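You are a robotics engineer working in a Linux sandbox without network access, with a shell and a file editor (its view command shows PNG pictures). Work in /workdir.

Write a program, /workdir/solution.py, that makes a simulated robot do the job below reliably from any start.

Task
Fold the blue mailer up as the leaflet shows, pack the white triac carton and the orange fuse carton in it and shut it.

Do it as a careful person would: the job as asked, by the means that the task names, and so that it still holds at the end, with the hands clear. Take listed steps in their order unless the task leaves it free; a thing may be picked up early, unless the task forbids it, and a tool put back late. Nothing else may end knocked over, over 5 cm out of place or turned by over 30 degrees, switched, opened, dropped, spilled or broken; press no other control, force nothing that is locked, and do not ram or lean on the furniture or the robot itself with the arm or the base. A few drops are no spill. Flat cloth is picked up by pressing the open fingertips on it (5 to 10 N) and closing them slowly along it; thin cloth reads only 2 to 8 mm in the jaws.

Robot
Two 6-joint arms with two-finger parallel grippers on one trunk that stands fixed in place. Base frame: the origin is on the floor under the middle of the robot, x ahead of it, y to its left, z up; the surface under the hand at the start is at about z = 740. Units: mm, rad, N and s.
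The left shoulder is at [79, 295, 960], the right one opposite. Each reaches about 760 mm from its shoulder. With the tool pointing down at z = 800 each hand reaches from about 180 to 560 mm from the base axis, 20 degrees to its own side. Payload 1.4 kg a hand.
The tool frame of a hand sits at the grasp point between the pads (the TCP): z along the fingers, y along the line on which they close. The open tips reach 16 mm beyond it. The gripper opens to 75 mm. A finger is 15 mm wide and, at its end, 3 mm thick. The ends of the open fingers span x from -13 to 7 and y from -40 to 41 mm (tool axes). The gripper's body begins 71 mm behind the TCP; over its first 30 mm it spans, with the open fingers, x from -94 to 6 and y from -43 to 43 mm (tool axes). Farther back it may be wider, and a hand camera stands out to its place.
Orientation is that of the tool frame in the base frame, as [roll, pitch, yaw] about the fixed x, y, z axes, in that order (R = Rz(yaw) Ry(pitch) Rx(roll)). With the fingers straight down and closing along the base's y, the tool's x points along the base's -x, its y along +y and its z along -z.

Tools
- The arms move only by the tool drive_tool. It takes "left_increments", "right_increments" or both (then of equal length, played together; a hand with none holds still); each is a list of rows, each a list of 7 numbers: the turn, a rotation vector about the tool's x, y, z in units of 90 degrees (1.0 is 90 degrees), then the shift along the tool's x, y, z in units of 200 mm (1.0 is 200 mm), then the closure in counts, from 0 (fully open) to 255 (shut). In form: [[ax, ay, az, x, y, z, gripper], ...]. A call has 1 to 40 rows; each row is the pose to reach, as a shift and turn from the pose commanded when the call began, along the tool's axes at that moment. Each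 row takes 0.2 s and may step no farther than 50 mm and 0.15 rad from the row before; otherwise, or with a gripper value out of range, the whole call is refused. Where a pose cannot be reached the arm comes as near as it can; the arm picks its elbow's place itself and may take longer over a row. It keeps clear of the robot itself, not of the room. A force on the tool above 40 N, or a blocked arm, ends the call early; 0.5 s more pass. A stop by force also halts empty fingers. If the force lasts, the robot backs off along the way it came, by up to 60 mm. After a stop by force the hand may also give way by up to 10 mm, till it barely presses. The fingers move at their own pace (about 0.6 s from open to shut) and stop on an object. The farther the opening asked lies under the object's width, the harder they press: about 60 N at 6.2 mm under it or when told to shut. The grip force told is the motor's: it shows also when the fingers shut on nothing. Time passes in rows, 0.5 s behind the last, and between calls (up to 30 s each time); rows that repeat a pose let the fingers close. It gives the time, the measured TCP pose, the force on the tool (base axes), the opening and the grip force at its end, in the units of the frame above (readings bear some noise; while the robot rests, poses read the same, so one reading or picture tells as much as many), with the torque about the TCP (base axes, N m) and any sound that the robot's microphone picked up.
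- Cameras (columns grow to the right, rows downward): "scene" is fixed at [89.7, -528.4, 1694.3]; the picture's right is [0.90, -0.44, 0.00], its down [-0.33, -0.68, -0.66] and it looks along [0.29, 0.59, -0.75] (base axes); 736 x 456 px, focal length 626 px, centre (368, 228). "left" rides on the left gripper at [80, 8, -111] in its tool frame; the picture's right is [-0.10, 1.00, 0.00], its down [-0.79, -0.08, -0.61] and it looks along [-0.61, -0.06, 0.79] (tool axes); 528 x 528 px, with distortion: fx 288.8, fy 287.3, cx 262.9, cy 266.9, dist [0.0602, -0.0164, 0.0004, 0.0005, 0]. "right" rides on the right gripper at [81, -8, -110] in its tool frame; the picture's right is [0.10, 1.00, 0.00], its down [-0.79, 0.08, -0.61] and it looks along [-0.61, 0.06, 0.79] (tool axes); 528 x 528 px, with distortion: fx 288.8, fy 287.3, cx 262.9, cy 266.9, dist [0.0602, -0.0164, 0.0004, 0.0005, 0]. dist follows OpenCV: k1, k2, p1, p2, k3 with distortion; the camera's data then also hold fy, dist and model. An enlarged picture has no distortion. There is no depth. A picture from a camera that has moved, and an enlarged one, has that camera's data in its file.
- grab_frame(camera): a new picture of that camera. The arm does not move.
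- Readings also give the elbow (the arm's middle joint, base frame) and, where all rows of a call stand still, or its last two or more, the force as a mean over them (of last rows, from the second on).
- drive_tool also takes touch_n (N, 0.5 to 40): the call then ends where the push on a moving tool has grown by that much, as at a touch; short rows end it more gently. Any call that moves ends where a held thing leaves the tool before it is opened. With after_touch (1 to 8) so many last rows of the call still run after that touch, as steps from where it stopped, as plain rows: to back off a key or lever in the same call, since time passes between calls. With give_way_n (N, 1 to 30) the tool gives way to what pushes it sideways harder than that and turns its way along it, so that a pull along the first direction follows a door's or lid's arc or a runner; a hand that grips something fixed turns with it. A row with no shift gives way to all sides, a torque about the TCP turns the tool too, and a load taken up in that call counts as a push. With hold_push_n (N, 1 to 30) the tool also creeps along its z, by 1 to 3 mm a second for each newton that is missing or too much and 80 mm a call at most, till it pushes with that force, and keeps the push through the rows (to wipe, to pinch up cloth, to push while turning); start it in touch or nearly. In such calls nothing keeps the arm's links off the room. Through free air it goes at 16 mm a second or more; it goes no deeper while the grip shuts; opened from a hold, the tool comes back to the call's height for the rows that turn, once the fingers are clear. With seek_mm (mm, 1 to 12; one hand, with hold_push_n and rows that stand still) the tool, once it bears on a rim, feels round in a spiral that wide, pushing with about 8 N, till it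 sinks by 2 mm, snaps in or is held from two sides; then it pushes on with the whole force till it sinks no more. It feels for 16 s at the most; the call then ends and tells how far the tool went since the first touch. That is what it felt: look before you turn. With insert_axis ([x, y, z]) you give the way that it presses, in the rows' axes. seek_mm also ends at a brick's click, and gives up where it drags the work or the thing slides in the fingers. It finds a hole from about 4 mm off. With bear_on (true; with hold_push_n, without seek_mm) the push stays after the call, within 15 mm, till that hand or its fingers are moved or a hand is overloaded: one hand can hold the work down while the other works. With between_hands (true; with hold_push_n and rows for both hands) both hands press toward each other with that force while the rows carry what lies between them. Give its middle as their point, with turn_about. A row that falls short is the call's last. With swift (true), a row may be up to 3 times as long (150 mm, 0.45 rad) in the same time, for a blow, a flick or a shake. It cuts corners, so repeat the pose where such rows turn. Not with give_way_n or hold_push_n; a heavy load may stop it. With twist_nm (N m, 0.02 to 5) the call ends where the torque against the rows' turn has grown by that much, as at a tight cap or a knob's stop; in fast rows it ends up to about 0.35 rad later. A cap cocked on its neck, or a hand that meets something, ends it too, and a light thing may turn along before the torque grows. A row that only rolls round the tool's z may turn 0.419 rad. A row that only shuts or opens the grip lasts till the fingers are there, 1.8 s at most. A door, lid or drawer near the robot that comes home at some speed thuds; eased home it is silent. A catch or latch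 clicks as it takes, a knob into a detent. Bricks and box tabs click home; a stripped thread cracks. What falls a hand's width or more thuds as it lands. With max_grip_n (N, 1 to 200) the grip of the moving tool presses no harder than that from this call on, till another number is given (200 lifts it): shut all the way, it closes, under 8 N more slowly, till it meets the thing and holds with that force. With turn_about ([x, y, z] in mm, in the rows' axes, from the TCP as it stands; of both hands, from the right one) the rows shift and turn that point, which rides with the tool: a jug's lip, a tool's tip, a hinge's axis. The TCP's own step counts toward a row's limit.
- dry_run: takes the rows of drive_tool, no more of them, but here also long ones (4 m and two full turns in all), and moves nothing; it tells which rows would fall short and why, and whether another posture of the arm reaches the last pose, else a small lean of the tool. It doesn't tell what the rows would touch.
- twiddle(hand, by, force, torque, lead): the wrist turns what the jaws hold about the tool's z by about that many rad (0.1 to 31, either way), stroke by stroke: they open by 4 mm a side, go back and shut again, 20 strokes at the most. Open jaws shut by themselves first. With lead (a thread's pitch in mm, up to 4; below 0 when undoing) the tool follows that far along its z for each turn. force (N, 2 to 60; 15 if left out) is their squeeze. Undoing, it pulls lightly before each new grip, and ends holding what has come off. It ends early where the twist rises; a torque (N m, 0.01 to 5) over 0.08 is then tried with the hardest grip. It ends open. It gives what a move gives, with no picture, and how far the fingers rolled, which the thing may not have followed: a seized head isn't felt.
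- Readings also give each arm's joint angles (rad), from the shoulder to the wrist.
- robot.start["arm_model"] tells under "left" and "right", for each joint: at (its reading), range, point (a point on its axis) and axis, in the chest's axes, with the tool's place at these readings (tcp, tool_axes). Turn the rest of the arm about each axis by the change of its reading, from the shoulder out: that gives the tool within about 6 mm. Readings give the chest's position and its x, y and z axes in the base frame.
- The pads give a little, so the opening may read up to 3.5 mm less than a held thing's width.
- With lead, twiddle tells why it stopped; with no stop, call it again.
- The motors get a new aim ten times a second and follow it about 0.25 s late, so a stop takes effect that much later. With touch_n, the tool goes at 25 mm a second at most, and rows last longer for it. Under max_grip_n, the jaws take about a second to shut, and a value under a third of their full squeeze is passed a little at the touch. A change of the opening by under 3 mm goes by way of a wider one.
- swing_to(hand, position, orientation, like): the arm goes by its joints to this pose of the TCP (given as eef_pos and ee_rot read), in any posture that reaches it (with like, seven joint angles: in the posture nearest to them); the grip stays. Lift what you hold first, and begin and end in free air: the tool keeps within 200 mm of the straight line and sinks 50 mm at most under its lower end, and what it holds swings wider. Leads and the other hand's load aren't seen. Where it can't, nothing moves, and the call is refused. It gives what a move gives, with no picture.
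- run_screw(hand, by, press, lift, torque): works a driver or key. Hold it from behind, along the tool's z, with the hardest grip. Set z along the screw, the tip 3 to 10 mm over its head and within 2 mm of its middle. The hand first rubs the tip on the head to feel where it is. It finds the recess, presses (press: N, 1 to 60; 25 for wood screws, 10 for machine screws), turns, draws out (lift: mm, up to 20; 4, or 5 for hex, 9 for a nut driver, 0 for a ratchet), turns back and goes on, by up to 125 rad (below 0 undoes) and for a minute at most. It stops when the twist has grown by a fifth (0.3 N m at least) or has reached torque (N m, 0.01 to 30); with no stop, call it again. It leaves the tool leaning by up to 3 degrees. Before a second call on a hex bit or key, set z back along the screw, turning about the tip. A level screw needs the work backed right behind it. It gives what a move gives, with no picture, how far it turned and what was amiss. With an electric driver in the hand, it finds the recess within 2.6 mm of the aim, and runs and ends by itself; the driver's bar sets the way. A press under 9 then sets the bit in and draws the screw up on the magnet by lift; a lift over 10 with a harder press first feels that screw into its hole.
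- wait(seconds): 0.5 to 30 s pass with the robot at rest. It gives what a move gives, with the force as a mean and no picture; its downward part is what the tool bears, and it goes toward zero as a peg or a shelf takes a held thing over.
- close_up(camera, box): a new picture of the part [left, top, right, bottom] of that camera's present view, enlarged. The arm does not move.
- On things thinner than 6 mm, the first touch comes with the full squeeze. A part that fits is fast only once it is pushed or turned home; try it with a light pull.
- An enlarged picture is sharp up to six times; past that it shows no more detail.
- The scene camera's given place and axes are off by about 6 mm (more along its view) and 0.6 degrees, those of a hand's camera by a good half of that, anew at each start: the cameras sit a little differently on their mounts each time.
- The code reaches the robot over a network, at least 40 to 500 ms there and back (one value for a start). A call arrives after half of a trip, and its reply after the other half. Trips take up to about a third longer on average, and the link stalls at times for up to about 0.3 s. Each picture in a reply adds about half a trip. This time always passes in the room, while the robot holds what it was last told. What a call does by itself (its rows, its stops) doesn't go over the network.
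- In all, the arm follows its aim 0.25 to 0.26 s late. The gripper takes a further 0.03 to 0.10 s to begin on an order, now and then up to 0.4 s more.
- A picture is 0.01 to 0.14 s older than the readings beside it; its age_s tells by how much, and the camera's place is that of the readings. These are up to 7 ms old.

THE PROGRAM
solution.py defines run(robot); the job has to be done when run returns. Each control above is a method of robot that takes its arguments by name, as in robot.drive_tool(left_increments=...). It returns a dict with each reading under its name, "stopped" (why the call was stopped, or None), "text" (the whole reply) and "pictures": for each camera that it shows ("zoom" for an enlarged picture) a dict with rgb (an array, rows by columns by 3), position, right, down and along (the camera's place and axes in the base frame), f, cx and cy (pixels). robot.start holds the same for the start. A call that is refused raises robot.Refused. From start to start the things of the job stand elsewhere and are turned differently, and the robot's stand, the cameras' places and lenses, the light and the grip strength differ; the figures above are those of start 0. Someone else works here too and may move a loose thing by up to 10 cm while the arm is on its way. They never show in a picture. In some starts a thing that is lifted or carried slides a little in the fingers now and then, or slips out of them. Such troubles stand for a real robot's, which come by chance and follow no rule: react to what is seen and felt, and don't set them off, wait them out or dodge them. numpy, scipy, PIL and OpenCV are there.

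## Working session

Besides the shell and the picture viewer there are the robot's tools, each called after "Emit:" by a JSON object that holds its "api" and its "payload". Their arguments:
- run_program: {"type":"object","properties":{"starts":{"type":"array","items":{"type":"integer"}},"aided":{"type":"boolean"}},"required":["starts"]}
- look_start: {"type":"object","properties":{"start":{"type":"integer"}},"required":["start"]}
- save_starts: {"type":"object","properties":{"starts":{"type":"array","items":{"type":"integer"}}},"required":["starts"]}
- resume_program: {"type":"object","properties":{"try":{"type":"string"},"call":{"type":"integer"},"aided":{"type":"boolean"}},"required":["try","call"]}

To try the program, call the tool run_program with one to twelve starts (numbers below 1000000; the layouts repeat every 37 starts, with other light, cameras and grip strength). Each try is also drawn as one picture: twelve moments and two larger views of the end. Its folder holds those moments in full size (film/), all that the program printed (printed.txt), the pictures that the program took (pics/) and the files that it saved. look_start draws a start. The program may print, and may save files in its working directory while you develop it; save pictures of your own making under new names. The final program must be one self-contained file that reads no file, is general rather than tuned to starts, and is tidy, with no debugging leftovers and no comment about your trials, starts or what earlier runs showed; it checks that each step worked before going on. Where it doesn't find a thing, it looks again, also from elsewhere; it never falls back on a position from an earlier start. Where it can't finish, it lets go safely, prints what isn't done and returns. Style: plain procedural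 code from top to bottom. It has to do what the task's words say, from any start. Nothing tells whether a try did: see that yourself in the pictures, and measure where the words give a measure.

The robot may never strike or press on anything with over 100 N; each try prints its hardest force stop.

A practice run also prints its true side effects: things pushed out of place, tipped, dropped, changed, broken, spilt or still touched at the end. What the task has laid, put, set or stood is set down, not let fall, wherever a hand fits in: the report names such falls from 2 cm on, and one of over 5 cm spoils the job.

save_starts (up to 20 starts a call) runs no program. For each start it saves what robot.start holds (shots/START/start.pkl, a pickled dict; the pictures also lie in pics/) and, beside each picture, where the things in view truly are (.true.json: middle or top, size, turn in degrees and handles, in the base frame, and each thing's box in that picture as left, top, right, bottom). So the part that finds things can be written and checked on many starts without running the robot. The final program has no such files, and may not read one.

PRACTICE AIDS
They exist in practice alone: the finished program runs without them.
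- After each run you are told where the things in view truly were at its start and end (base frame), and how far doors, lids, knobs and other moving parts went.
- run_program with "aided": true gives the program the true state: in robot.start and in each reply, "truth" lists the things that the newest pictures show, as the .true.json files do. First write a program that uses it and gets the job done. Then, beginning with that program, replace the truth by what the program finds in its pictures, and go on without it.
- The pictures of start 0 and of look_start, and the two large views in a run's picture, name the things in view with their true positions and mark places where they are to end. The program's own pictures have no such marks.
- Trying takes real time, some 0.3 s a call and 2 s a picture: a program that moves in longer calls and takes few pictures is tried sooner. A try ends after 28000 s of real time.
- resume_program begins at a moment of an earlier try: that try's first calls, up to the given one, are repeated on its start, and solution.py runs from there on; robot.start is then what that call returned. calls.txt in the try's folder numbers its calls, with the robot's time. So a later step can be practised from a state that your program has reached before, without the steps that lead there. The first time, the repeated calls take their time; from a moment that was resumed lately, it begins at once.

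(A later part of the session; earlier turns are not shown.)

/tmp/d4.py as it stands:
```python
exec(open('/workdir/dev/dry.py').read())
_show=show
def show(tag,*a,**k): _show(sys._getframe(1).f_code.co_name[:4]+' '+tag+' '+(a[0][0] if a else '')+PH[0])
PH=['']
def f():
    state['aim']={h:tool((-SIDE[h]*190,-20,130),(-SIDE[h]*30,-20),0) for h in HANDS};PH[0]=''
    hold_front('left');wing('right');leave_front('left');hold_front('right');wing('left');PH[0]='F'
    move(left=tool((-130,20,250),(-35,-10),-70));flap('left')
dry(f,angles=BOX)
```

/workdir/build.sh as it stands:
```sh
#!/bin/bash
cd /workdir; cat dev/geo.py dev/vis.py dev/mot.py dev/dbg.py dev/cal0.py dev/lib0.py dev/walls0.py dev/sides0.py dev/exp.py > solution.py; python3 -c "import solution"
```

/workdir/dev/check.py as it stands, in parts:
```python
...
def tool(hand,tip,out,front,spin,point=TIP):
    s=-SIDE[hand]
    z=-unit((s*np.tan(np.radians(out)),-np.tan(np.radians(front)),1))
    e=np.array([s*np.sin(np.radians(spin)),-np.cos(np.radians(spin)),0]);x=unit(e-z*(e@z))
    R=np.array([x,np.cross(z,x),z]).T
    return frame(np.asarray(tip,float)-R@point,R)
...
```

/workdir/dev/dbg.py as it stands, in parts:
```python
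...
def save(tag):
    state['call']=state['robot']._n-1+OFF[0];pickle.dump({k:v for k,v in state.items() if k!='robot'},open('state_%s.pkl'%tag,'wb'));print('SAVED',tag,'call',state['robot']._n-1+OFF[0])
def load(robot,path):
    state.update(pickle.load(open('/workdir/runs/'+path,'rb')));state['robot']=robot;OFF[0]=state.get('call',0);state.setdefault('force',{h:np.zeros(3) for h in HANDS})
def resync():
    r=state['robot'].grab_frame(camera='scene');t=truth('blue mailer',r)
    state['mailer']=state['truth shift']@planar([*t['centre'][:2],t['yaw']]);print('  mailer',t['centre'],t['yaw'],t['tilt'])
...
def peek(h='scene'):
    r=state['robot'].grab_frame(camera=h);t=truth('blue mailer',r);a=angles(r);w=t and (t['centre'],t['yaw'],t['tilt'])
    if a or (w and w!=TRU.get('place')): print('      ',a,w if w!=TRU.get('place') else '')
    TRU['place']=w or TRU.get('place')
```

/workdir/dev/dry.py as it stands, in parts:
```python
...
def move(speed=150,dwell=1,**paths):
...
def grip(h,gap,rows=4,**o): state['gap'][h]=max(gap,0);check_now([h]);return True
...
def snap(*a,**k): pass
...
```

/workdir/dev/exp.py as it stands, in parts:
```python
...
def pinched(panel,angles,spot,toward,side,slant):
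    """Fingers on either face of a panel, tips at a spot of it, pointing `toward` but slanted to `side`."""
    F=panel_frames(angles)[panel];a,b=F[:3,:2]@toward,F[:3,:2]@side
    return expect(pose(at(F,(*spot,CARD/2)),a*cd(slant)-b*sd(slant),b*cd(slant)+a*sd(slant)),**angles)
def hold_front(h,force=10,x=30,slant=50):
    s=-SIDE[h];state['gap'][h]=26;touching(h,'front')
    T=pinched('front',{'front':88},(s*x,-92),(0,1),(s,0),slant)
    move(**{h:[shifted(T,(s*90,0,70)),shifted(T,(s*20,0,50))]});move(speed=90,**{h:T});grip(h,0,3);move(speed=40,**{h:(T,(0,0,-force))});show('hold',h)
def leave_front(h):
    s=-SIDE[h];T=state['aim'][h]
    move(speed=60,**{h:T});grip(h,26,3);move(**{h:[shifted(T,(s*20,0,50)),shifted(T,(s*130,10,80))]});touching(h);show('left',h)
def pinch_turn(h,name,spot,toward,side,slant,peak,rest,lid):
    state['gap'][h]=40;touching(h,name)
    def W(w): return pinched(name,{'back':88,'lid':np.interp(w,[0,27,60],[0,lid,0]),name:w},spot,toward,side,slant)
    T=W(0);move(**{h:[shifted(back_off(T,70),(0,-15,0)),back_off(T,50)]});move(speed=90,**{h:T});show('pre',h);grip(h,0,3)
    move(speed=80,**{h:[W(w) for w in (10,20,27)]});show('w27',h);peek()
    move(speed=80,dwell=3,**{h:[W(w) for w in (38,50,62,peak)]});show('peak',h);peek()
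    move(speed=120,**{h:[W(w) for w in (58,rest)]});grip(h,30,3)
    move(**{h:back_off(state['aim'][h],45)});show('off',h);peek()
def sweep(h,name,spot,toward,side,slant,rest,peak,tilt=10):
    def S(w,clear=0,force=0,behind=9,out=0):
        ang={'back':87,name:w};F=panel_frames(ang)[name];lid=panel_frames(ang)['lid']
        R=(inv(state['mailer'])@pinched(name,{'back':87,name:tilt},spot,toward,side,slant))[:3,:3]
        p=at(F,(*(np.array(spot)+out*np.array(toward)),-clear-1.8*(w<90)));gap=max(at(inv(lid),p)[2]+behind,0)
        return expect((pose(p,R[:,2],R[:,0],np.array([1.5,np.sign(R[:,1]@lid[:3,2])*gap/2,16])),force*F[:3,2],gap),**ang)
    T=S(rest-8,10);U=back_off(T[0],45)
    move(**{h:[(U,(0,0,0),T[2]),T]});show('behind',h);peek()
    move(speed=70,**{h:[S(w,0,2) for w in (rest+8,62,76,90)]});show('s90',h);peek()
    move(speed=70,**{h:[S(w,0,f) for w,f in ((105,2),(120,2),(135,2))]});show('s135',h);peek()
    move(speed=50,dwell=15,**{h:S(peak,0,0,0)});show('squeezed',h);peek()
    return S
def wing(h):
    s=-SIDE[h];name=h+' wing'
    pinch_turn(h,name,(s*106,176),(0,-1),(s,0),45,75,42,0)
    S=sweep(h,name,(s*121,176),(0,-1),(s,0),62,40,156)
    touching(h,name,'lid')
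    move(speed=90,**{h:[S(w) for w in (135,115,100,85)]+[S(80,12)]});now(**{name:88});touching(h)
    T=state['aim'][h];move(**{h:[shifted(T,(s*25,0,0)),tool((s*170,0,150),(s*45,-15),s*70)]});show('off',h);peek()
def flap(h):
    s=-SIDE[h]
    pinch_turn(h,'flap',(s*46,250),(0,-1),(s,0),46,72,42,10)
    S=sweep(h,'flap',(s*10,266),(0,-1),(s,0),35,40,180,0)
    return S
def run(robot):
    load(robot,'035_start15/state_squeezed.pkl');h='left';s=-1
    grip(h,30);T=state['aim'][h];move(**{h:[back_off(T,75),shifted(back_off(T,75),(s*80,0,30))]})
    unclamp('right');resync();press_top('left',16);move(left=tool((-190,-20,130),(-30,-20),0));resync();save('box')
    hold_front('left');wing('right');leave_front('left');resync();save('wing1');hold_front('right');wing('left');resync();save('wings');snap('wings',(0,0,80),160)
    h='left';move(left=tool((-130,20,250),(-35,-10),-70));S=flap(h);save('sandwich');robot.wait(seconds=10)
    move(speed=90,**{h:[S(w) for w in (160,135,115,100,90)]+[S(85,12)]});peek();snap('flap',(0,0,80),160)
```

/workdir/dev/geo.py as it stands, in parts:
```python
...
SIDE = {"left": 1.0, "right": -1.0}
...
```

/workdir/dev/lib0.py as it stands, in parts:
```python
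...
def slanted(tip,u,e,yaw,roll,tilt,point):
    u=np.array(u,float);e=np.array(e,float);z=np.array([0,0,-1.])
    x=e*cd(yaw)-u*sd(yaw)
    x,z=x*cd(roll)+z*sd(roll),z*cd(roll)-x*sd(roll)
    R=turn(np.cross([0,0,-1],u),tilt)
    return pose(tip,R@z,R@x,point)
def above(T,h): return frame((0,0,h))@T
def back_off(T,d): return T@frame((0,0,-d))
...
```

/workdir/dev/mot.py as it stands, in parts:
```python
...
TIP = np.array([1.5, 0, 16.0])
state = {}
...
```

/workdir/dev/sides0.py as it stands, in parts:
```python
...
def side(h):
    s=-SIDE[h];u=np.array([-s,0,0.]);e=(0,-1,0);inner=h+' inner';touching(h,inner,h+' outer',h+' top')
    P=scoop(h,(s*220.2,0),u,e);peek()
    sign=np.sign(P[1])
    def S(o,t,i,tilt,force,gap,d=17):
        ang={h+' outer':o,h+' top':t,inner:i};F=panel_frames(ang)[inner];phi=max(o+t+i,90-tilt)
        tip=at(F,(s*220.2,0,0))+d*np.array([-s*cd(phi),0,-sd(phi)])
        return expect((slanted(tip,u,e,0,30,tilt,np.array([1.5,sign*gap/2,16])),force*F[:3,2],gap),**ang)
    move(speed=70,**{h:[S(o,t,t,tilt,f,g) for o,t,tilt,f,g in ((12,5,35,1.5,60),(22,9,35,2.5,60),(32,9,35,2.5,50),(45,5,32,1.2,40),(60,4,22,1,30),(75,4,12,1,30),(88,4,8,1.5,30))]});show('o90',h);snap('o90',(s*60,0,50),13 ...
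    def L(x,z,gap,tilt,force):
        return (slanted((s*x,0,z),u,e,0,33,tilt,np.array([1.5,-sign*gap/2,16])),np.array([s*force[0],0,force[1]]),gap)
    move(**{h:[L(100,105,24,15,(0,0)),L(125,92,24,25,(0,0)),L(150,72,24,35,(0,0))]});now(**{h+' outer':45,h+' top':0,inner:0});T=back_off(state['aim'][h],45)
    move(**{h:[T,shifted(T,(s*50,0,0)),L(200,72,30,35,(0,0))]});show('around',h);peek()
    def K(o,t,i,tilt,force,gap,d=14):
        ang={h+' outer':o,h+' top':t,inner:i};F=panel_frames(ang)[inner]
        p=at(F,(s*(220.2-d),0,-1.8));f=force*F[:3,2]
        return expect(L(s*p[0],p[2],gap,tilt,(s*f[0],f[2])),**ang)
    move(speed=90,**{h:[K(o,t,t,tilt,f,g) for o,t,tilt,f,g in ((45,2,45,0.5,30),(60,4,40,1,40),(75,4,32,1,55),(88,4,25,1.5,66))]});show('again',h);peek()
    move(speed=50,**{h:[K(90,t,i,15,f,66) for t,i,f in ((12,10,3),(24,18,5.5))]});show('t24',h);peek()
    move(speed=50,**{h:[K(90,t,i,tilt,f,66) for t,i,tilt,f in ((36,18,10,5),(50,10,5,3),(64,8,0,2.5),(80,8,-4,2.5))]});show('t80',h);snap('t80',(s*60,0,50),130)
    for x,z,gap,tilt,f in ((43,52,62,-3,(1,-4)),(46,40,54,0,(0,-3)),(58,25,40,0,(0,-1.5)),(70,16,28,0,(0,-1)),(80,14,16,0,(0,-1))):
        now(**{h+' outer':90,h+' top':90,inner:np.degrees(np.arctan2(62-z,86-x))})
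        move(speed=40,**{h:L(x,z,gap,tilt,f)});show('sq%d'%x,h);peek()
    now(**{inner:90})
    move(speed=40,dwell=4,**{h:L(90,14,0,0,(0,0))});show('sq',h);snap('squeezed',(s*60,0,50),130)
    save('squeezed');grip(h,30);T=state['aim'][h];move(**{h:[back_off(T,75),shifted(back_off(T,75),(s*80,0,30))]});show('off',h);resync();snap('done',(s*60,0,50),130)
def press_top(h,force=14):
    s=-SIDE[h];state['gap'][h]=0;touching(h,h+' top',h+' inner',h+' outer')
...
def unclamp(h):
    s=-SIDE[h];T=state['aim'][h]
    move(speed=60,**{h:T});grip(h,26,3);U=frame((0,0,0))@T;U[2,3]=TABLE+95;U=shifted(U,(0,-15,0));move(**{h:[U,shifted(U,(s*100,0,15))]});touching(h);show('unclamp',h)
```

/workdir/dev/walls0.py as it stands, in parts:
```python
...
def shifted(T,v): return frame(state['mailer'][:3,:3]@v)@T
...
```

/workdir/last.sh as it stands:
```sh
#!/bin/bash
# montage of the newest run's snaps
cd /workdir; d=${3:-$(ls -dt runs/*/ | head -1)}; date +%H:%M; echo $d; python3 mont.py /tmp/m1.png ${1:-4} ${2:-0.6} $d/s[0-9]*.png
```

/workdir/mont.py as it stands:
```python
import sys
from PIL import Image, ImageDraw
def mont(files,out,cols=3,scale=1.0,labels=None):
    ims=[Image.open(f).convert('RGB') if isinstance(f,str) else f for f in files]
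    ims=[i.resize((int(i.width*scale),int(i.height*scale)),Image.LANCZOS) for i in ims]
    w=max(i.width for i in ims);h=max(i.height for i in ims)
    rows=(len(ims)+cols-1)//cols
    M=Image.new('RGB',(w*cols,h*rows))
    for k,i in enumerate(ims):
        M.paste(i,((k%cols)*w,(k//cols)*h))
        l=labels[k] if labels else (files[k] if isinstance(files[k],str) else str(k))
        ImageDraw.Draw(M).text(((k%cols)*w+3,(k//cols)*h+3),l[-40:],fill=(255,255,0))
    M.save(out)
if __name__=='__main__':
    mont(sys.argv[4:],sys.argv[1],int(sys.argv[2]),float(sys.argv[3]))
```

Emit:
{"api": "resume_program", "payload": {"try": "035_start15", "call": 203, "aided": true}}

```text
start 15: the program ran to its end; ended at 509 s after 97 calls; force stops 0; side effects: order box front is still touched; order box flap is still touched; picture: runs/037_start15/film.png
truly, at the start (base frame, mm): blue mailer middle [395.0, 89.0, 741.0], turned -86.0 degrees; white triac carton middle [431.0, -225.0, 749.0], turned -122.0 degrees; blue mailer inside top [399.0, 89.0, 743.0], turned -86.0 degrees; orange fuse carton middle [676.0, -140.0, 749.0], turned 146.0 degrees; blue mailer front wall middle [309.0, 82.0, 741.0], turned to -0.0 degrees (shut 90.0, open 0.0); scrap tray middle [385.0, -505.0, 751.0], turned -90.0 degrees; blue mailer left front ear middle [302.0, 197.0, 741.0], turned to -0.0 degrees (shut 90.0, open 0.0); blue mailer right front ear middle [318.0, -32.0, 741.0], turned to -0.0 degrees (shut 90.0, open 0.0); blue mailer left outer wall middle [387.0, 212.0, 741.0], turned to -0.0 degrees (shut 90.0, open 0.0); blue mailer right outer wall middle [404.0, -35.0, 741.0], turned to -0.0 degrees (shut 90.0, open 0.0); blue mailer left wall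 top middle [384.0, 246.0, 741.0], turned to 0.0 degrees (shut 90.0, open 0.0); blue mailer back wall middle [482.0, 95.0, 741.0], turned to -0.0 degrees (shut 90.0, open 0.0); cartridge fuse middle [419.0, -680.0, 751.0], turned -90.0 degrees; blue mailer right wall top middle [407.0, -69.0, 741.0], turned to 0.0 degrees (shut 90.0, open 0.0); blue mailer left back ear middle [473.0, 209.0, 741.0], turned to 0.0 degrees (shut 90.0, open 0.0); fuse rest middle [440.0, -680.0, 745.0], turned -90.0 degrees
truly, at the end (base frame, mm): blue mailer middle [397.0, 89.0, 744.0], turned -86.0 degrees; white triac carton middle [431.0, -225.0, 749.0], turned -122.0 degrees; blue mailer inside top [401.0, 89.0, 745.0], turned -86.0 degrees; orange fuse carton middle [676.0, -140.0, 749.0], turned 146.0 degrees; blue mailer front wall middle [341.0, 85.0, 772.0], turned to 91.3 degrees (shut 90.0, open 0.0); blue mailer tuck flap middle [416.0, 90.0, 936.0], turned to 33.4 degrees (shut 90.0, open 0.0); blue mailer right front ear middle [371.0, -3.0, 771.0], turned to 89.5 degrees (shut 90.0, open 0.0); blue mailer right inner wall middle [402.0, 2.0, 776.0], turned to 96.4 degrees (shut 90.0, open 0.0); blue mailer right wall top middle [401.0, -2.0, 805.0], turned to 82.9 degrees (shut 90.0, open 0.0); blue mailer right outer wall middle [402.0, -5.0, 775.0], turned to 89.6 degrees (shut 90.0, open 0.0); blue mailer lid middle [442.0, 92.0, 861.0], turned to 4.6 degrees (shut 90.0, open 0.0); blue mailer left lid wing middle [414.0, 171.0, 859.0], turned to 92.0 degrees (shut 90.0, open 0.0); blue mailer right lid wing middle [425.0, 8.0, 859.0], turned to 90.2 degrees (shut 90.0, open 0.0); blue mailer back wall middle [452.0, 92.0, 777.0], turned to 91.3 degrees (shut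 90.0, open 0.0); blue mailer left front ear middle [359.0, 177.0, 771.0], turned to 88.6 degrees (shut 90.0, open 0.0); blue mailer left inner wall middle [388.0, 188.0, 803.0], turned to 63.6 degrees (shut 90.0, open 0.0)
truly, parts that move: blue mailer front wall turns from 90 (shut) to 0 (open) degrees: -0 at the start, -0 to 91.3 on the way, 91.3 at the end; blue mailer left front ear turns from 90 (shut) to 0 (open) degrees: -0 at the start, -0 to 89.5 on the way, 88.6 at the end; blue mailer right front ear turns from 90 (shut) to 0 (open) degrees: -0 at the start, -0 to 89.6 on the way, 89.5 at the end; blue mailer left outer wall turns from 90 (shut) to 0 (open) degrees: -0 at the start, -0 to 89.9 on the way, 51.4 at the end; blue mailer right outer wall turns from 90 (shut) to 0 (open) degrees: -0 at the start, -0 to 90 on the way, 89.6 at the end; blue mailer left wall top turns from 90 (shut) to 0 (open) degrees: 0 at the start, 0 to 71 on the way, 54.3 at the end; blue mailer back wall turns from 90 (shut) to 0 (open) degrees: -0 at the start, -0 to 91.3 on the way, 91.3 at the end; blue mailer right wall top turns from 90 (shut) to 0 (open) degrees: 0 at the start, 0 to 82.9 on the way, 82.9 at the end
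 -1.4 -1.4] F [ 0.3  0.3 -0.1] gap 26.3 LbackE=87 Linner=63 Louter=52 Ltop=53
  mailer [400.0, 88.0, 741.0] -86.0 0
SAVED wing1 call 248
hold #252  r tip [ 30.9 -60.5  32.2] off [ 0.9 -2.8 -4.8] F [ 0.8 -0.  -8.7] gap 2.2 
pre #254  l tip [-104.8   59.4  120.5] off [ 1.2 -1.2 -0.4] F [-0.3  0.2 -0.2] gap 40.3 
w27 #256  l tip [-102.7   49.8  119.7] off [ 0.7  0.2 -1.5] F [-0.3 -0.  -0.1] gap 2.0 Lwing=27
        ([398.0, 88.0, 742.0], -86.0, 0)
peak #258  l tip [-88.8  37.8 120.9] off [-0.9  0.6 -0.8] F [-0.  -0.3  0.6] gap 2.0 Lwing=75
        ([398.0, 89.0, 742.0], -86.0, 0)
off #262  l tip [-122.4   24.7  153.3] off [ 1.   0.5 -0.7] F [-0.8 -1.2  1.9] gap 30.0 Lwing=37
behind #264  l tip [-123.5   62.4  124.8] off [ 0.3 -0.6  4. ] F [ 0.5  1.  -0.4] gap 19.9 
s90 #266  l tip [-86.1  46.9 120.8] off [ 1.2 -1.1 -0.8] F [1.4 0.2 0.8] gap 49.6 Lwing=99
s135 #268  l tip [-59.1  58.5 122. ] off [-0.9  5.3  0.7] F [1.9 1.5 0.3] gap 39.5 back=85 Lwing=140 lid=-1
        ([398.0, 88.0, 741.0], -86.0, 0)
squeezed #270  l tip [-54.1  62.4 121.2] off [-6.3  7.8  0. ] F [ 2.7  0.4 -0.8] gap 18.8 Lwing=164 lid=0
off #273  l tip [-170.1   -0.2  149.1] off [-0.1 -0.2 -0.9] F [-0.1 -0.2  0.1] gap 46.5 Lwing=92
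        ([398.0, 88.0, 742.0], -86.0, 0)
  mailer [398.0, 88.0, 742.0] -86.0 0
SAVED wings call 275
  snap wings  ([398.0, 88.0, 742.0], -86.0, 0)
pre #279  l tip [-45.2  62.3 192.7] off [ 0.8 -0.9 -2.1] F [-0.6 -0.1  0.7] gap 40.3 lid=-1
w27 #281  l tip [-45.8  26.  187.9] off [ 0.2 -5.  -2. ] F [ 2.2  3.7 -2.7] gap 2.2 back=90 lid=11 flap=22
        ([398.0, 88.0, 741.0], -86.0, 0)
peak #283  l tip [-45.7  41.2 180.3] off [ 0.3 -1.  -0.4] F [ 0.4  1.4 -0.2] gap 2.2 back=88 lid=2 flap=69
off #287  l tip [-77.4  15.2 210.6] off [1.  0.8 0.4] F [-0.8 -0.9  0.4] gap 30.0 flap=34
        ([398.0, 88.0, 742.0], -86.0, 0)
behind #289  l tip [-10.4  68.3 221.1] off [-0.4 -0.1  9.2] F [ 1.1  0.5 -2.8] gap 19.0 lid=-0 flap=33
s90 #291  l tip [-11.3  58.  173.4] off [-1.3  6.  -1.9] F [-0.1 -1.2 -0.9] gap 47.9 back=91 lid=11 flap=34
        ([398.0, 89.0, 742.0], -86.0, 0)
s135 #293  l tip [-10.2  68.5 174.2] off [-0.2 12.9 26.2] F [  3.5   2.1 -10.1] gap 38.1 lid=3
        ([398.0, 89.0, 741.0], -86.0, 0)
squeezed #295  l tip [-11.5  70.7 134.3] off [-1.5  7.1 -1.3] F [ 0.6 -0.3 -1.7] gap 3.1 back=89
        ([398.0, 89.0, 742.0], -86.0, 0)
SAVED sandwich call 296
       back=91 front=91 lid=5 ([397.0, 89.0, 744.0], -86.0, 2)
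  snap flap  ([397.0, 89.0, 744.0], -86.0, 2)
```

```bash
cd /workdir; cut -c1-200 runs/037_start15/printed.txt | head -28; ./last.sh 2 0.9
```

```text
unclamp #208  r tip [190.7 -13.1  91.4] off [ 0.7 -1.1 -4.4] F [ 0.4 -0.8  2.3] gap 26.6 front=87 LbackE=90 LfrontE=90 Linner=109 Louter=90 Ltop=70 RbackE=90 RfrontE=90 Rinner=97 Router=90 Rtop=82
  mailer [401.0, 82.0, 741.0] -84.0 0
top 5 #211  l tip [-90.   -4.5  66.5] off [-1.5 -4.5  2.5] F [ 0.2  2.7 -9.1] gap 0.0 back=86
        ([401.0, 82.0, 741.0], -84.0, 0)
top 22 #213  l tip [-94.7  -9.4  60.1] off [-6.2 -9.4 -3.9] F [  0.2   0.9 -22.5] gap 0.0 
top #215  l tip [-86.3  -0.4  93.5] off [ 2.2 -0.4 -0.5] F [-0.3  0.4  0.1] gap 0.0 
        ([396.0, 85.0, 741.0], -82.0, 0)
  mailer [396.0, 85.0, 741.0] -82.0 0
SAVED box call 218
hold #222  l tip [-33.1 -61.3  32.9] off [-3.1 -3.6 -4. ] F [-0.6 -0.2 -8.2] gap 2.2 front=89
pre #224  r tip [105.   59.5 116.3] off [-1.  -1.2 -4.5] F [0.3 0.3 0.3] gap 39.5 
w27 #226  r tip [103.   48.7 116.3] off [-0.4 -0.9 -5. ] F [ 0.6 -0.3  0.7] gap 2.0 Rwing=27
        ([393.0, 85.0, 742.0], -82.0, 0)
peak #228  r tip [ 87.6  35.8 116.5] off [-0.4 -1.3 -5.2] F [ 1.  -1.1  2.1] gap 2.0 Rwing=75
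off #232  r tip [124.5  23.5 151. ] off [ 1.2 -0.7 -3. ] F [-0.   0.2 -0.1] gap 30.0 Rwing=37
behind #234  r tip [122.5  61.4 116.4] off [-1.3 -1.6 -4.4] F [ 0.8 -0.1  0.9] gap 19.9 Linner=108
s90 #236  r tip [ 84.7  44.7 114.1] off [-2.7 -3.2 -7.5] F [-0.4 -0.4  0.7] gap 49.6 Rwing=98
s135 #238  r tip [ 61.3  55.7 115. ] off [ 3.1  2.5 -6.3] F [-2.1  1.4  0.4] gap 39.5 Linner=72 Louter=82 Ltop=55 lid=-2 Rwing=136
        ([393.0, 85.0, 741.0], -81.0, 0)
squeezed #240  r tip [ 56.9  57.1 114.9] off [ 9.1  2.5 -6.3] F [-2.6  0.3 -0.2] gap 19.0 lid=1 Rwing=159
off #243  r tip [170.1  -1.8 145.9] off [ 0.1 -1.8 -4.1] F [0.1 0.3 0.2] gap 47.0 Rwing=90
left #247  l tip [-160.8  -49.2  115.5] off [-0.8 -1.4 -1.4] F [ 0.3  0.3 -0.1] gap 26.3 LbackE=87 Linner=63 Louter=52 Ltop=53
  mailer [400.0, 88.0, 741.0] -86.0 0
SAVED wing1 call 248
hold #252  r tip [ 30.9 -60.5  32.2] off [ 0.9 -2.8 -4.8] F [ 0.8 -0.  -8.7] gap 2.2 
pre #254  l tip [-104.8   59.4  120.5] off [ 1.2 -1.2 -0.4] F [-0.3  0.2 -0.2] gap 40.3 
w27 #256  l tip [-102.7   49.8  119.7] off [ 0.7  0.2 -1.5] F [-0.3 -0.  -0.1] gap 2.0 Lwing=27
        ([398.0, 88.0, 742.0], -86.0, 0)
20:21
runs/037_start15/
```

View /tmp/m1.png

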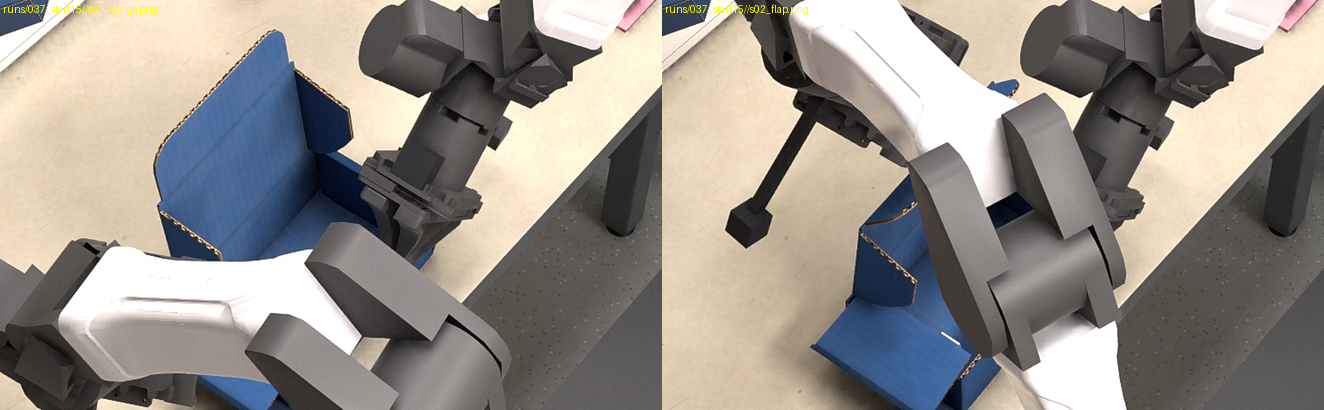

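```bash
cd /workdir; ls runs/037_start15/pics | grep png | head -8; ls runs/034_start15/pics | grep png | head -5; python3 mont.py /tmp/m1.png 3 1 $(ls runs/037_start15/pics/*left.png | tail -3) $(ls runs/035_start15/pics/*right.png | tail -3)
```

```text
241_zoom.png
247_scene.png
250_left.png
252_left.png
254_left.png
256_scene.png
265_scene.png
267_scene.png
176_zoom.png
182_right.png
184_right.png
186_right.png
188_right.png
```

View /tmp/m1.png

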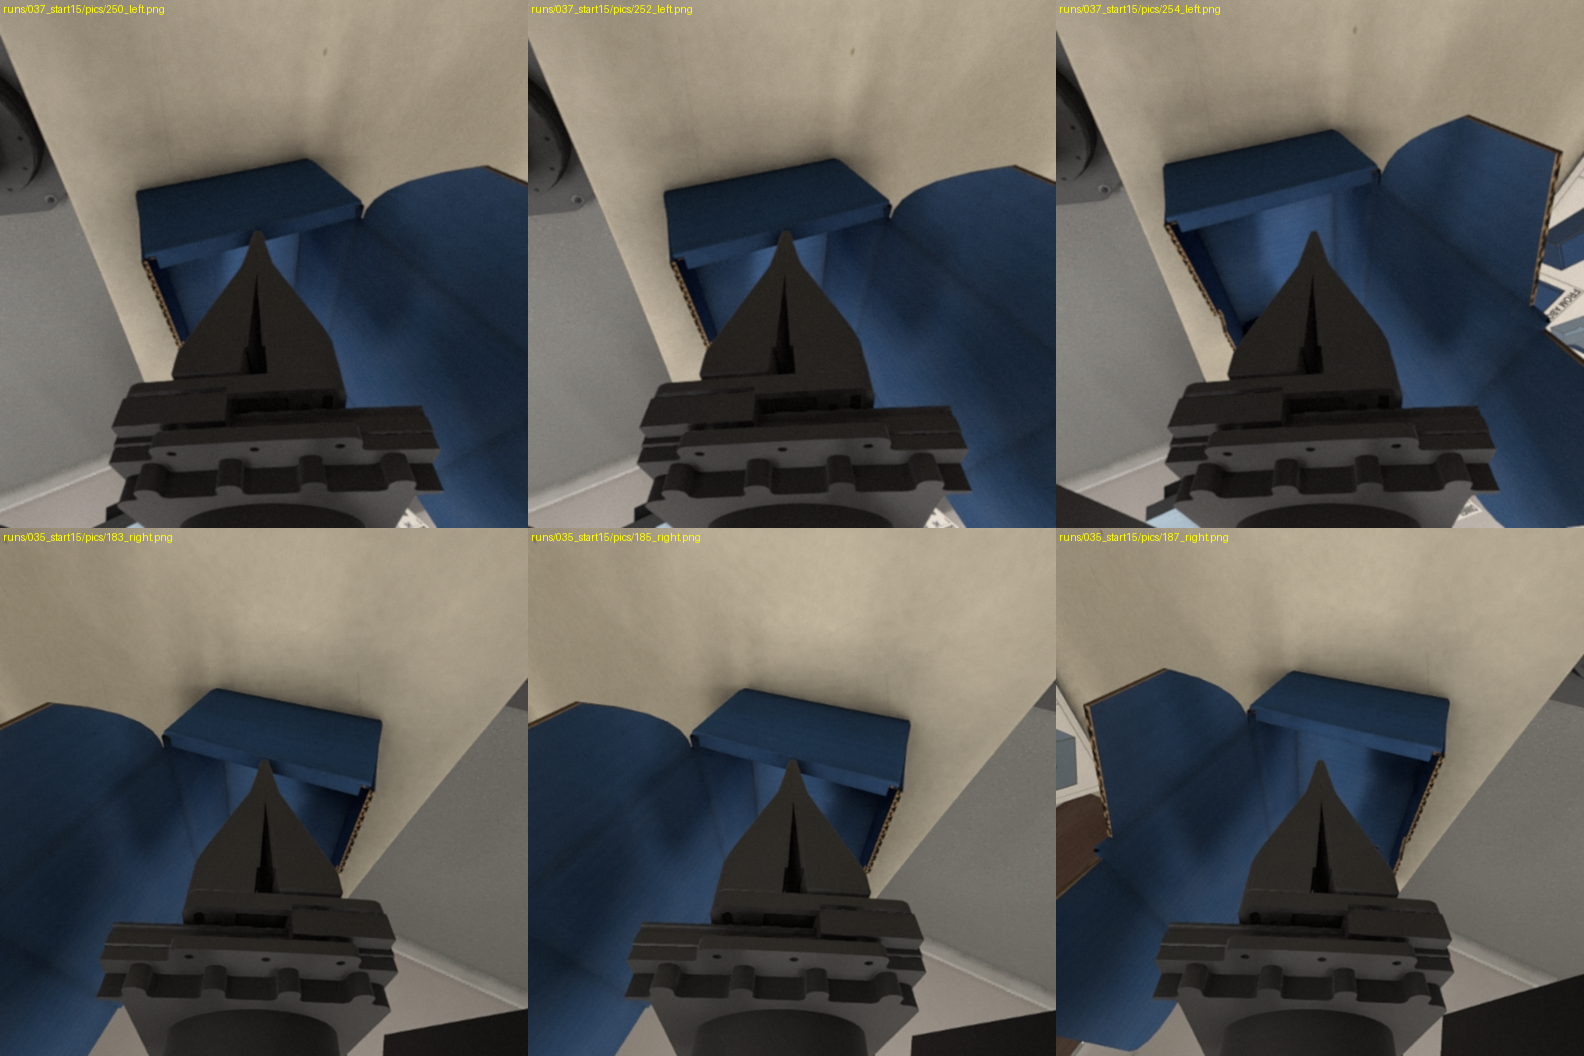

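```bash
cd /workdir; python3 - <<'E'
s=open('dev/sides0.py').read()
s=s.replace("(58,25,40,0,(0,-1.5)),(70,16,28,0,(0,-1)),(80,14,16,0,(0,-1))","(58,30,40,0,(0,-1.5)),(70,26,28,0,(0,-1)),(80,26,16,0,(0,-1))")
s=s.replace("""    move(speed=40,dwell=4,**{h:L(90,14,0,0,(0,0))});show('sq',h);snap('squeezed',(s*60,0,50),130)
    save('squeezed');grip(h,30);T=state['aim'][h];move(**{h:[back_off(T,75),shifted(back_off(T,75),(s*80,0,30))]});show('off',h);resync();snap('done',(s*60,0,50),130)
""","""    save('sq80');wipe(h)
def wipe(h,N=10):
    s=-SIDE[h];T=slanted((s*90,3,28),(-s,0,0),(0,-1,0),0,33,0,TIP)
    move(speed=40,**{h:(T,(0,0,0),14)});grip(h,0,6,max_grip_n=N);show('sq',h);peek()
    for f in (10,18,26):
        move(speed=40,**{h:(T,(0,0,-f))});show('wipe %d'%f,h);peek()
    move(speed=60,**{h:above(T,-12)});grip(h,0,3,max_grip_n=200);show('full',h);peek()
""")
open('dev/sides0.py','w').write(s)
s=open('dev/exp.py').read()
s=s.replace("def sweep(h,name,spot,toward,side,slant,rest,peak,tilt=10):","def sweep(h,name,spot,toward,side,slant,rest,peak,tilt=10,give=0):")
s=s.replace("""    def S(w,clear=0,force=0,behind=9,out=0):
        ang={'back':87,name:w};""","""    def S(w,clear=0,force=0,behind=9,out=0,bend=0):
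        ang={'back':87+min(bend,4),'lid':max(bend-4,0),name:w};""").replace("pinched(name,{'back':87,name:tilt}","pinched(name,{**ang,name:tilt}")
s=s.replace("""    move(speed=70,**{h:[S(w,0,2) for w in (rest+8,62,76,90)]});show('s90',h);peek()
    move(speed=70,**{h:[S(w,0,f) for w,f in ((105,2),(120,2),(135,2))]});show('s135',h);peek()
""","""    def bent(w): return S(w,0,2,bend=give*np.interp(w,[45,70,90,115],[1,0.8,0.5,0]))
    move(speed=70,**{h:[S(rest,0,1,bend=give/2),bent(rest+5),bent(rest+15)]});show('s60',h);peek()
    move(speed=70,**{h:[bent(w) for w in (76,90)]});show('s90',h);peek()
    move(speed=70,**{h:[bent(w) for w in (105,120,135)]});show('s135',h);peek()
""")
s=s.replace("(s*46,250),(0,-1),(s,0),46,72,42,10","(s*46,250),(0,-1),(s,0),46,92,50,10").replace("(s*10,266),(0,-1),(s,0),35,40,180,0","(s*30,271),(0,-1),(s,0),35,48,180,0,19")
s=s.replace("[W(w) for w in (38,50,62,peak)]","[W(w) for w in np.linspace(38,peak,5)]").replace("[W(w) for w in (58,rest)]","[W(w) for w in np.linspace(peak,rest,4)[1:]]")
i=s.index('def run(robot)')
s=s[:i]+'''def run(robot):
    load(robot,'035_start15/state_ears2.pkl');h='left';s=-1
    side('left');save('wiped');unclamp('left');unclamp('right');resync();save('box')
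    hold_front('left');wing('right');leave_front('left');resync();save('wing1');hold_front('right');wing('left');resync();save('wings')
    h='left';move(left=tool((-130,20,250),(-35,-10),-70));S=flap(h);save('sandwich');robot.wait(seconds=10)
    move(speed=90,**{h:[S(w) for w in (160,135,115,100,90)]+[S(85,12)]});peek();snap('flap',(0,0,80),160)
'''
open('dev/exp.py','w').write(s)
E
./build.sh; python3 /tmp/d4.py | grep -E "F "
```

```text
pinc pre lF  l:q3 -1  r:finger-Rtop 10  r:finger-Rinner 11  r:finger-Rfrontear 14
pinc w27 lF  r:finger-Rtop 10  r:finger-Rinner 11  r:rails-Rwing 13  r:finger-Rfrontear 14
pinc peak lF l:q3 -62  arms -2  l:finger-Lwing 8  l:q2 8
pinc off lF  l:q2 8  arms 9  r:finger-Rtop 10  r:finger-Rinner 11
swee behind lF r:finger-Rtop 10  r:finger-Rinner 11  r:finger-Rfrontear 14  r:finger-Router 15
swee s60 lF  r:rails-flap 3  r:rails-Rwing 3  r:finger-Rtop 10  r:finger-Rinner 11
swee s90 lF  r:rails-flap 1  r:rails-Rwing 7  l:finger-lid 9  r:finger-Rtop 10
swee s135 lF l:finger-lid 9  r:finger-Rtop 10  r:finger-Rinner 11  r:finger-Rfrontear 14
swee squeezed lF l:finger-lid 0  r:finger-Rtop 10  r:finger-Rinner 11  r:finger-Rfrontear 14
dry end F    
```

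```bash
cd /workdir; sed -i "s/def hold_front(h,force=10,x=30,slant=50)/def hold_front(h,force=10,x=27,slant=47)/; s/T=pinched('front',{'front':88},(s\*x,-92)/T=pinched('front',{'front':87},(s*x,-85)/; s/(s\*46,250),(0,-1),(s,0),46,92,50,10/(s*46,250),(0,-1),(s,0),42,80,42,10/; s/35,48,180,0,19/35,42,180,0,19/" dev/exp.py; ./build.sh; python3 /tmp/d4.py | grep -E "F |hold"
```

```text
hold hold l  l:finger-Linner 10  l:finger-Ltop 10  l:finger-Lfrontear 14  l:finger-Louter 15
hold hold r  l:q5 -3  r:finger-Rinner 10  r:finger-Rtop 10  r:finger-Rfrontear 14
pinc pre lF  l:q3 0  r:finger-Rtop 11  r:finger-Rinner 11  r:finger-Rfrontear 14
pinc w27 lF  r:finger-Rtop 11  r:finger-Rinner 11  r:finger-Rfrontear 14  r:finger-Router 15
pinc peak lF arms -2  l:q3 4  r:finger-Rtop 11  r:finger-Rinner 11
pinc off lF  r:finger-Rtop 11  r:finger-Rinner 11  arms 12  r:finger-Rfrontear 14
swee behind lF r:finger-Rtop 11  r:finger-Rinner 11  r:finger-Rfrontear 14  r:finger-Router 15
swee s60 lF  r:rails-Rwing 3  r:finger-Rtop 11  r:finger-Rinner 11  r:rails-flap 12
swee s90 lF  r:rails-flap 3  l:finger-lid 9  r:rails-Rwing 10  r:finger-Rtop 11
swee s135 lF l:finger-lid 9  r:finger-Rtop 11  r:finger-Rinner 11  r:finger-Rfrontear 14
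swee squeezed lF l:finger-lid 0  r:finger-Rtop 11  r:finger-Rinner 11  r:finger-Rfrontear 14
dry end F    
```

Emit:
{"api": "resume_program", "payload": {"try": "035_start15", "call": 173, "aided": true}}

```text
start 15: the program ran to its end; ended at 511 s after 135 calls; force stops 0; side effects: order box front is still touched; picture: runs/038_start15/film.png
truly, at the start (base frame, mm): blue mailer middle [395.0, 89.0, 741.0], turned -86.0 degrees; white triac carton middle [431.0, -225.0, 749.0], turned -122.0 degrees; blue mailer inside top [399.0, 89.0, 743.0], turned -86.0 degrees; orange fuse carton middle [676.0, -140.0, 749.0], turned 146.0 degrees; blue mailer front wall middle [309.0, 82.0, 741.0], turned to -0.0 degrees (shut 90.0, open 0.0); scrap tray middle [385.0, -505.0, 751.0], turned -90.0 degrees; blue mailer left front ear middle [302.0, 197.0, 741.0], turned to -0.0 degrees (shut 90.0, open 0.0); blue mailer right front ear middle [318.0, -32.0, 741.0], turned to -0.0 degrees (shut 90.0, open 0.0); blue mailer left outer wall middle [387.0, 212.0, 741.0], turned to -0.0 degrees (shut 90.0, open 0.0); blue mailer right outer wall middle [404.0, -35.0, 741.0], turned to -0.0 degrees (shut 90.0, open 0.0); blue mailer left wall top middle [384.0, 246.0, 741.0], turned to 0.0 degrees (shut 90.0, open 0.0); blue mailer back wall middle [482.0, 95.0, 741.0], turned to -0.0 degrees (shut 90.0, open 0.0); cartridge fuse middle [419.0, -680.0, 751.0], turned -90.0 degrees; blue mailer right wall top middle [407.0, -69.0, 741.0], turned to 0.0 degrees (shut 90.0, open 0.0); blue mailer left back ear middle [473.0, 209.0, 741.0], turned to 0.0 degrees (shut 90.0, open 0.0); fuse rest middle [440.0, -680.0, 745.0], turned -90.0 degrees
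truly, at the end (base frame, mm): blue mailer middle [403.0, 83.0, 741.0], turned -83.0 degrees; orange fuse carton middle [676.0, -140.0, 749.0], turned 146.0 degrees; blue mailer front wall middle [346.0, 76.0, 772.0], turned to 87.7 degrees (shut 90.0, open 0.0); blue mailer tuck flap middle [434.0, 87.0, 906.0], turned to 104.2 degrees (shut 90.0, open 0.0); blue mailer right front ear middle [382.0, -11.0, 772.0], turned to 89.5 degrees (shut 90.0, open 0.0); blue mailer right inner wall middle [414.0, -3.0, 773.0], turned to 96.5 degrees (shut 90.0, open 0.0); blue mailer right outer wall middle [415.0, -10.0, 772.0], turned to 89.6 degrees (shut 90.0, open 0.0); blue mailer right wall top middle [414.0, -7.0, 803.0], turned to 82.8 degrees (shut 90.0, open 0.0); blue mailer lid middle [460.0, 90.0, 857.0], turned to -1.1 degrees (shut 90.0, open 0.0); blue mailer left lid wing middle [428.0, 167.0, 858.0], turned to 93.6 degrees (shut 90.0, open 0.0); blue mailer back wall middle [459.0, 90.0, 772.0], turned to 90.4 degrees (shut 90.0, open 0.0); blue mailer right lid wing middle [447.0, 6.0, 858.0], turned to 91.4 degrees (shut 90.0, open 0.0); blue mailer left front ear middle [360.0, 168.0, 772.0], turned to 89.5 degrees (shut 90.0, open 0.0); blue mailer left inner wall middle [393.0, 169.0, 773.0], turned to 97.1 degrees (shut 90.0, open 0.0); blue mailer left wall top middle [393.0, 172.0, 803.0], turned to 82.2 degrees (shut 90.0, open 0.0); blue mailer left outer wall middle [392.0, 176.0, 772.0], turned to 89.6 degrees (shut 90.0, open 0.0)
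truly, parts that move: blue mailer front wall turns from 90 (shut) to 0 (open) degrees: -0 at the start, -0 to 87.8 on the way, 87.7 at the end; blue mailer left front ear turns from 90 (shut) to 0 (open) degrees: -0 at the start, -13.3 to 154.4 on the way, 89.5 at the end; blue mailer right front ear turns from 90 (shut) to 0 (open) degrees: -0 at the start, -0 to 89.6 on the way, 89.5 at the end; blue mailer left outer wall turns from 90 (shut) to 0 (open) degrees: -0 at the start, -0 to 90.4 on the way, 89.6 at the end; blue mailer right outer wall turns from 90 (shut) to 0 (open) degrees: -0 at the start, -0 to 90 on the way, 89.6 at the end; blue mailer left wall top turns from 90 (shut) to 0 (open) degrees: 0 at the start, 0 to 98.8 on the way, 82.2 at the end; blue mailer back wall turns from 90 (shut) to 0 (open) degrees: -0 at the start, -0 to 91.3 on the way, 90.4 at the end; blue mailer right wall top turns from 90 (shut) to 0 (open) degrees: 0 at the start, 0 to 82.8 on the way, 82.8 at the end
-157.   -47.8  107.6] off [-0.   0.2 -2.3] F [-1.1 -0.6  2.4] gap 26.0 
  mailer [404.0, 82.0, 741.0] -83.0 0
SAVED wing1 call 253
hold #257  r tip [ 28.2 -60.5  25.3] off [ 1.2 -2.5 -4.6] F [ 0.7 -0.1 -8.7] gap 2.2 
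pre #259  l tip [-106.4   58.   119.4] off [-0.4 -2.6 -1.4] F [-0.5 -0.4  0.7] gap 40.0 
w27 #261  l tip [-104.1   49.5  119.3] off [-0.8 -0.1 -2. ] F [-0.2 -0.3  0.4] gap 2.0 Lwing=27
        ([403.0, 83.0, 742.0], -83.0, 0)
peak #263  l tip [-89.3  36.7 120.1] off [-1.4 -0.4 -1.6] F [-0.1 -1.1  1.1] gap 2.0 Lwing=75
off #267  l tip [-123.1   24.3  154.1] off [0.3 0.1 0.1] F [-0.3 -0.8  1.5] gap 30.0 Lwing=37
behind #269  l tip [-124.9   63.   122.8] off [-1.1 -0.   2.1] F [ 0.8  0.3 -0.7] gap 19.9 
s60 #271  l tip [-109.    49.4  122.6] off [ 1.4 -3.   1.2] F [ 2.3  0.3 -1. ] gap 40.9 Lwing=61 lid=2
s90 #273  l tip [-87.2  49.5 123.7] off [0.1 1.6 2.2] F [ 2.9  0.6 -1.3] gap 49.8 Lwing=99
s135 #275  l tip [-58.7  56.4 122.4] off [-0.6  3.2  1.1] F [ 1.9  1.5 -0.5] gap 39.8 Lwing=140 lid=-4
        ([403.0, 83.0, 741.0], -83.0, 0)
squeezed #277  l tip [-51.   59.3 121.2] off [-3.2  4.6 -0. ] F [ 1.  -0.4 -0.2] gap 18.5 Lwing=166 lid=-1
        ([404.0, 83.0, 741.0], -83.0, 0)
off #280  l tip [-170.7    0.8  147.6] off [-0.7  0.8 -2.4] F [-0.1 -0.5 -0.2] gap 46.8 Lwing=94
        ([404.0, 83.0, 742.0], -83.0, 0)
  mailer [404.0, 83.0, 742.0] -83.0 0
SAVED wings call 282
pre #285  l tip [-47.   64.5 193. ] off [-1.   1.3 -1.8] F [ 0.2 -0.1 -0.4] gap 39.8 
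w27 #287  l tip [-47.9  25.8 186.3] off [-1.9 -5.2 -3.6] F [ 1.3  2.5 -2. ] gap 2.2 lid=14 flap=21
peak #289  l tip [-47.5  40.6 177.1] off [-1.5 -0.8 -0.7] F [ 0.9  2.  -1. ] gap 2.2 lid=2 flap=78
        ([404.0, 83.0, 741.0], -83.0, 0)
off #293  l tip [-75.4  14.4 213.6] off [0.7 1.6 1.9] F [-1.1 -1.6  0.4] gap 30.0 flap=39
        ([403.0, 83.0, 742.0], -83.0, 0)
behind #295  l tip [-30.9  66.3 225.9] off [-0.9 -0.3 10.1] F [ 1.2  0.4 -2.7] gap 23.0 
s60 #297  l tip [-30.8  10.8 194.8] off [-0.8  0.   2.6] F [ 1.   0.3 -3.7] gap 43.7 back=91 lid=13 flap=55
s90 #299  l tip [-31.5  22.8 173.6] off [-1.5 -4.1  1.3] F [ 0.9  1.5 -4.2] gap 52.9 lid=9 flap=86
        ([403.0, 83.0, 741.0], -83.0, 0)
s135 #301  l tip [-30.7  47.1 144.2] off [-0.7 -6.5 -0.4] F [-0.   2.2 -2.4] gap 41.7 lid=-2 flap=137
squeezed #303  l tip [-29.9  56.9 142.2] off [ 0.1 -6.3 11.7] F [ 1.4  1.6 -4.6] gap 6.2 lid=-3 flap=172
SAVED sandwich call 304
       lid=-1 flap=104 
  snap flap  ([403.0, 83.0, 741.0], -83.0, 0)
```

```bash
cd /workdir; cut -c1-200 runs/038_start15/printed.txt | sed -n 12,42p; ./last.sh 3 0.7
```

```text
t80 #189  l tip [-76.   -3.2  66.8] off [-1.6 -3.2 -3.9] F [ 0.1 -0.3 -0.8] gap 65.8 Linner=12 Ltop=83
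  snap t80  ([401.0, 83.0, 741.0], -84.0, 0)
sq43 #191  l tip [-79.2  -4.1  48.4] off [-5.2 -4.1 -5.2] F [-0.9 -1.9  0.2] gap 61.9 Linner=18 Ltop=99
        ([401.0, 83.0, 741.0], -84.0, 0)
sq46 #193  l tip [-69.8  -4.4  37. ] off [ 3.2 -4.4 -3. ] F [-1.1 -0.1 -1. ] gap 53.8 Linner=25
sq58 #195  l tip [-74.4  -1.6  30. ] off [ 3.6 -1.6  0. ] F [-0.6  0.7 -2. ] gap 40.3 Linner=40
        ([401.0, 82.0, 741.0], -84.0, 0)
sq70 #197  l tip [-80.5  -0.9  26.6] off [ 3.5 -0.9  0.6] F [-0.5  0.5 -1.8] gap 28.3 Linner=56
   NOTE stopped in row 2 (left hand): the held thing left the tool; the commanded pose is now the measured one ['stopped in row 2 (left hand): the held thing left the tool; the commanded pose is now t
sq80 #200  l tip [-86.3  -0.   28.1] off [ 1.7 -0.   2.1] F [-0.5  0.3 -1.3] gap 16.5 Linner=95 Ltop=75
        ([402.0, 82.0, 742.0], -84.0, 0)
SAVED sq80 call 201
   NOTE stopped in row 2 (left hand): the held thing left the tool; the commanded pose is now the measured one ['stopped in row 2 (left hand): the held thing left the tool; the commanded pose is now t
sq #204  l tip [-88.6   3.1  30. ] off [1.4 0.1 2. ] F [-0.3  0.8 -0.8] gap 9.0 Linner=111 Ltop=69
wipe 10 #206  l tip [-88.5   0.9  28.4] off [ 1.5 -2.1  0.4] F [ -0.3   1.  -10.8] gap 9.0 
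        ([402.0, 82.0, 741.0], -84.0, 0)
wipe 18 #208  l tip [-89.7  -1.3  26.7] off [ 0.3 -4.3 -1.3] F [ -0.3   0.9 -18.4] gap 9.2 Linner=104 Ltop=76
   NOTE None ['heard: click, click']
wipe 26 #210  l tip [-91.5  -6.4  17.4] off [ -1.5  -9.4 -10.6] F [ -1.   -2.1 -19.8] gap 9.5 Linner=98 Ltop=82
full #213  l tip [-88.7   0.7  17.7] off [ 1.3 -2.3  1.7] F [-0.4  1.4 -1.5] gap 8.7 
SAVED wiped call 214
unclamp #217  l tip [-189.3  -10.    95.9] off [0.7 2.  0.1] F [-0.1 -1.2  1.5] gap 25.5 Linner=97
unclamp #220  r tip [190.3 -15.   92.4] off [ 0.3 -3.  -3.3] F [ 0.5 -0.5  1.6] gap 26.6 Rinner=97
  mailer [402.0, 82.0, 741.0] -84.0 0
SAVED box call 221
hold #225  l tip [-29.5 -57.9  28. ] off [-2.5  0.1 -2. ] F [ 0.1 -0.4 -9.5] gap 2.2 
pre #227  r tip [104.3  57.6 117.8] off [-1.7 -3.1 -3.1] F [ 0.9 -0.   0.7] gap 39.5 
w27 #229  r tip [102.2  51.1 116.9] off [-1.1  1.5 -4.4] F [ 1.  -0.7  0.9] gap 2.0 Rwing=27
        ([403.0, 82.0, 742.0], -84.0, 0)
peak #231  r tip [ 88.4  37.8 118.3] off [ 0.4  0.7 -3.4] F [ 1.  -1.6  2.1] gap 2.0 Rwing=75
        ([403.0, 81.0, 742.0], -84.0, 1)
20:32
runs/038_start15/
```

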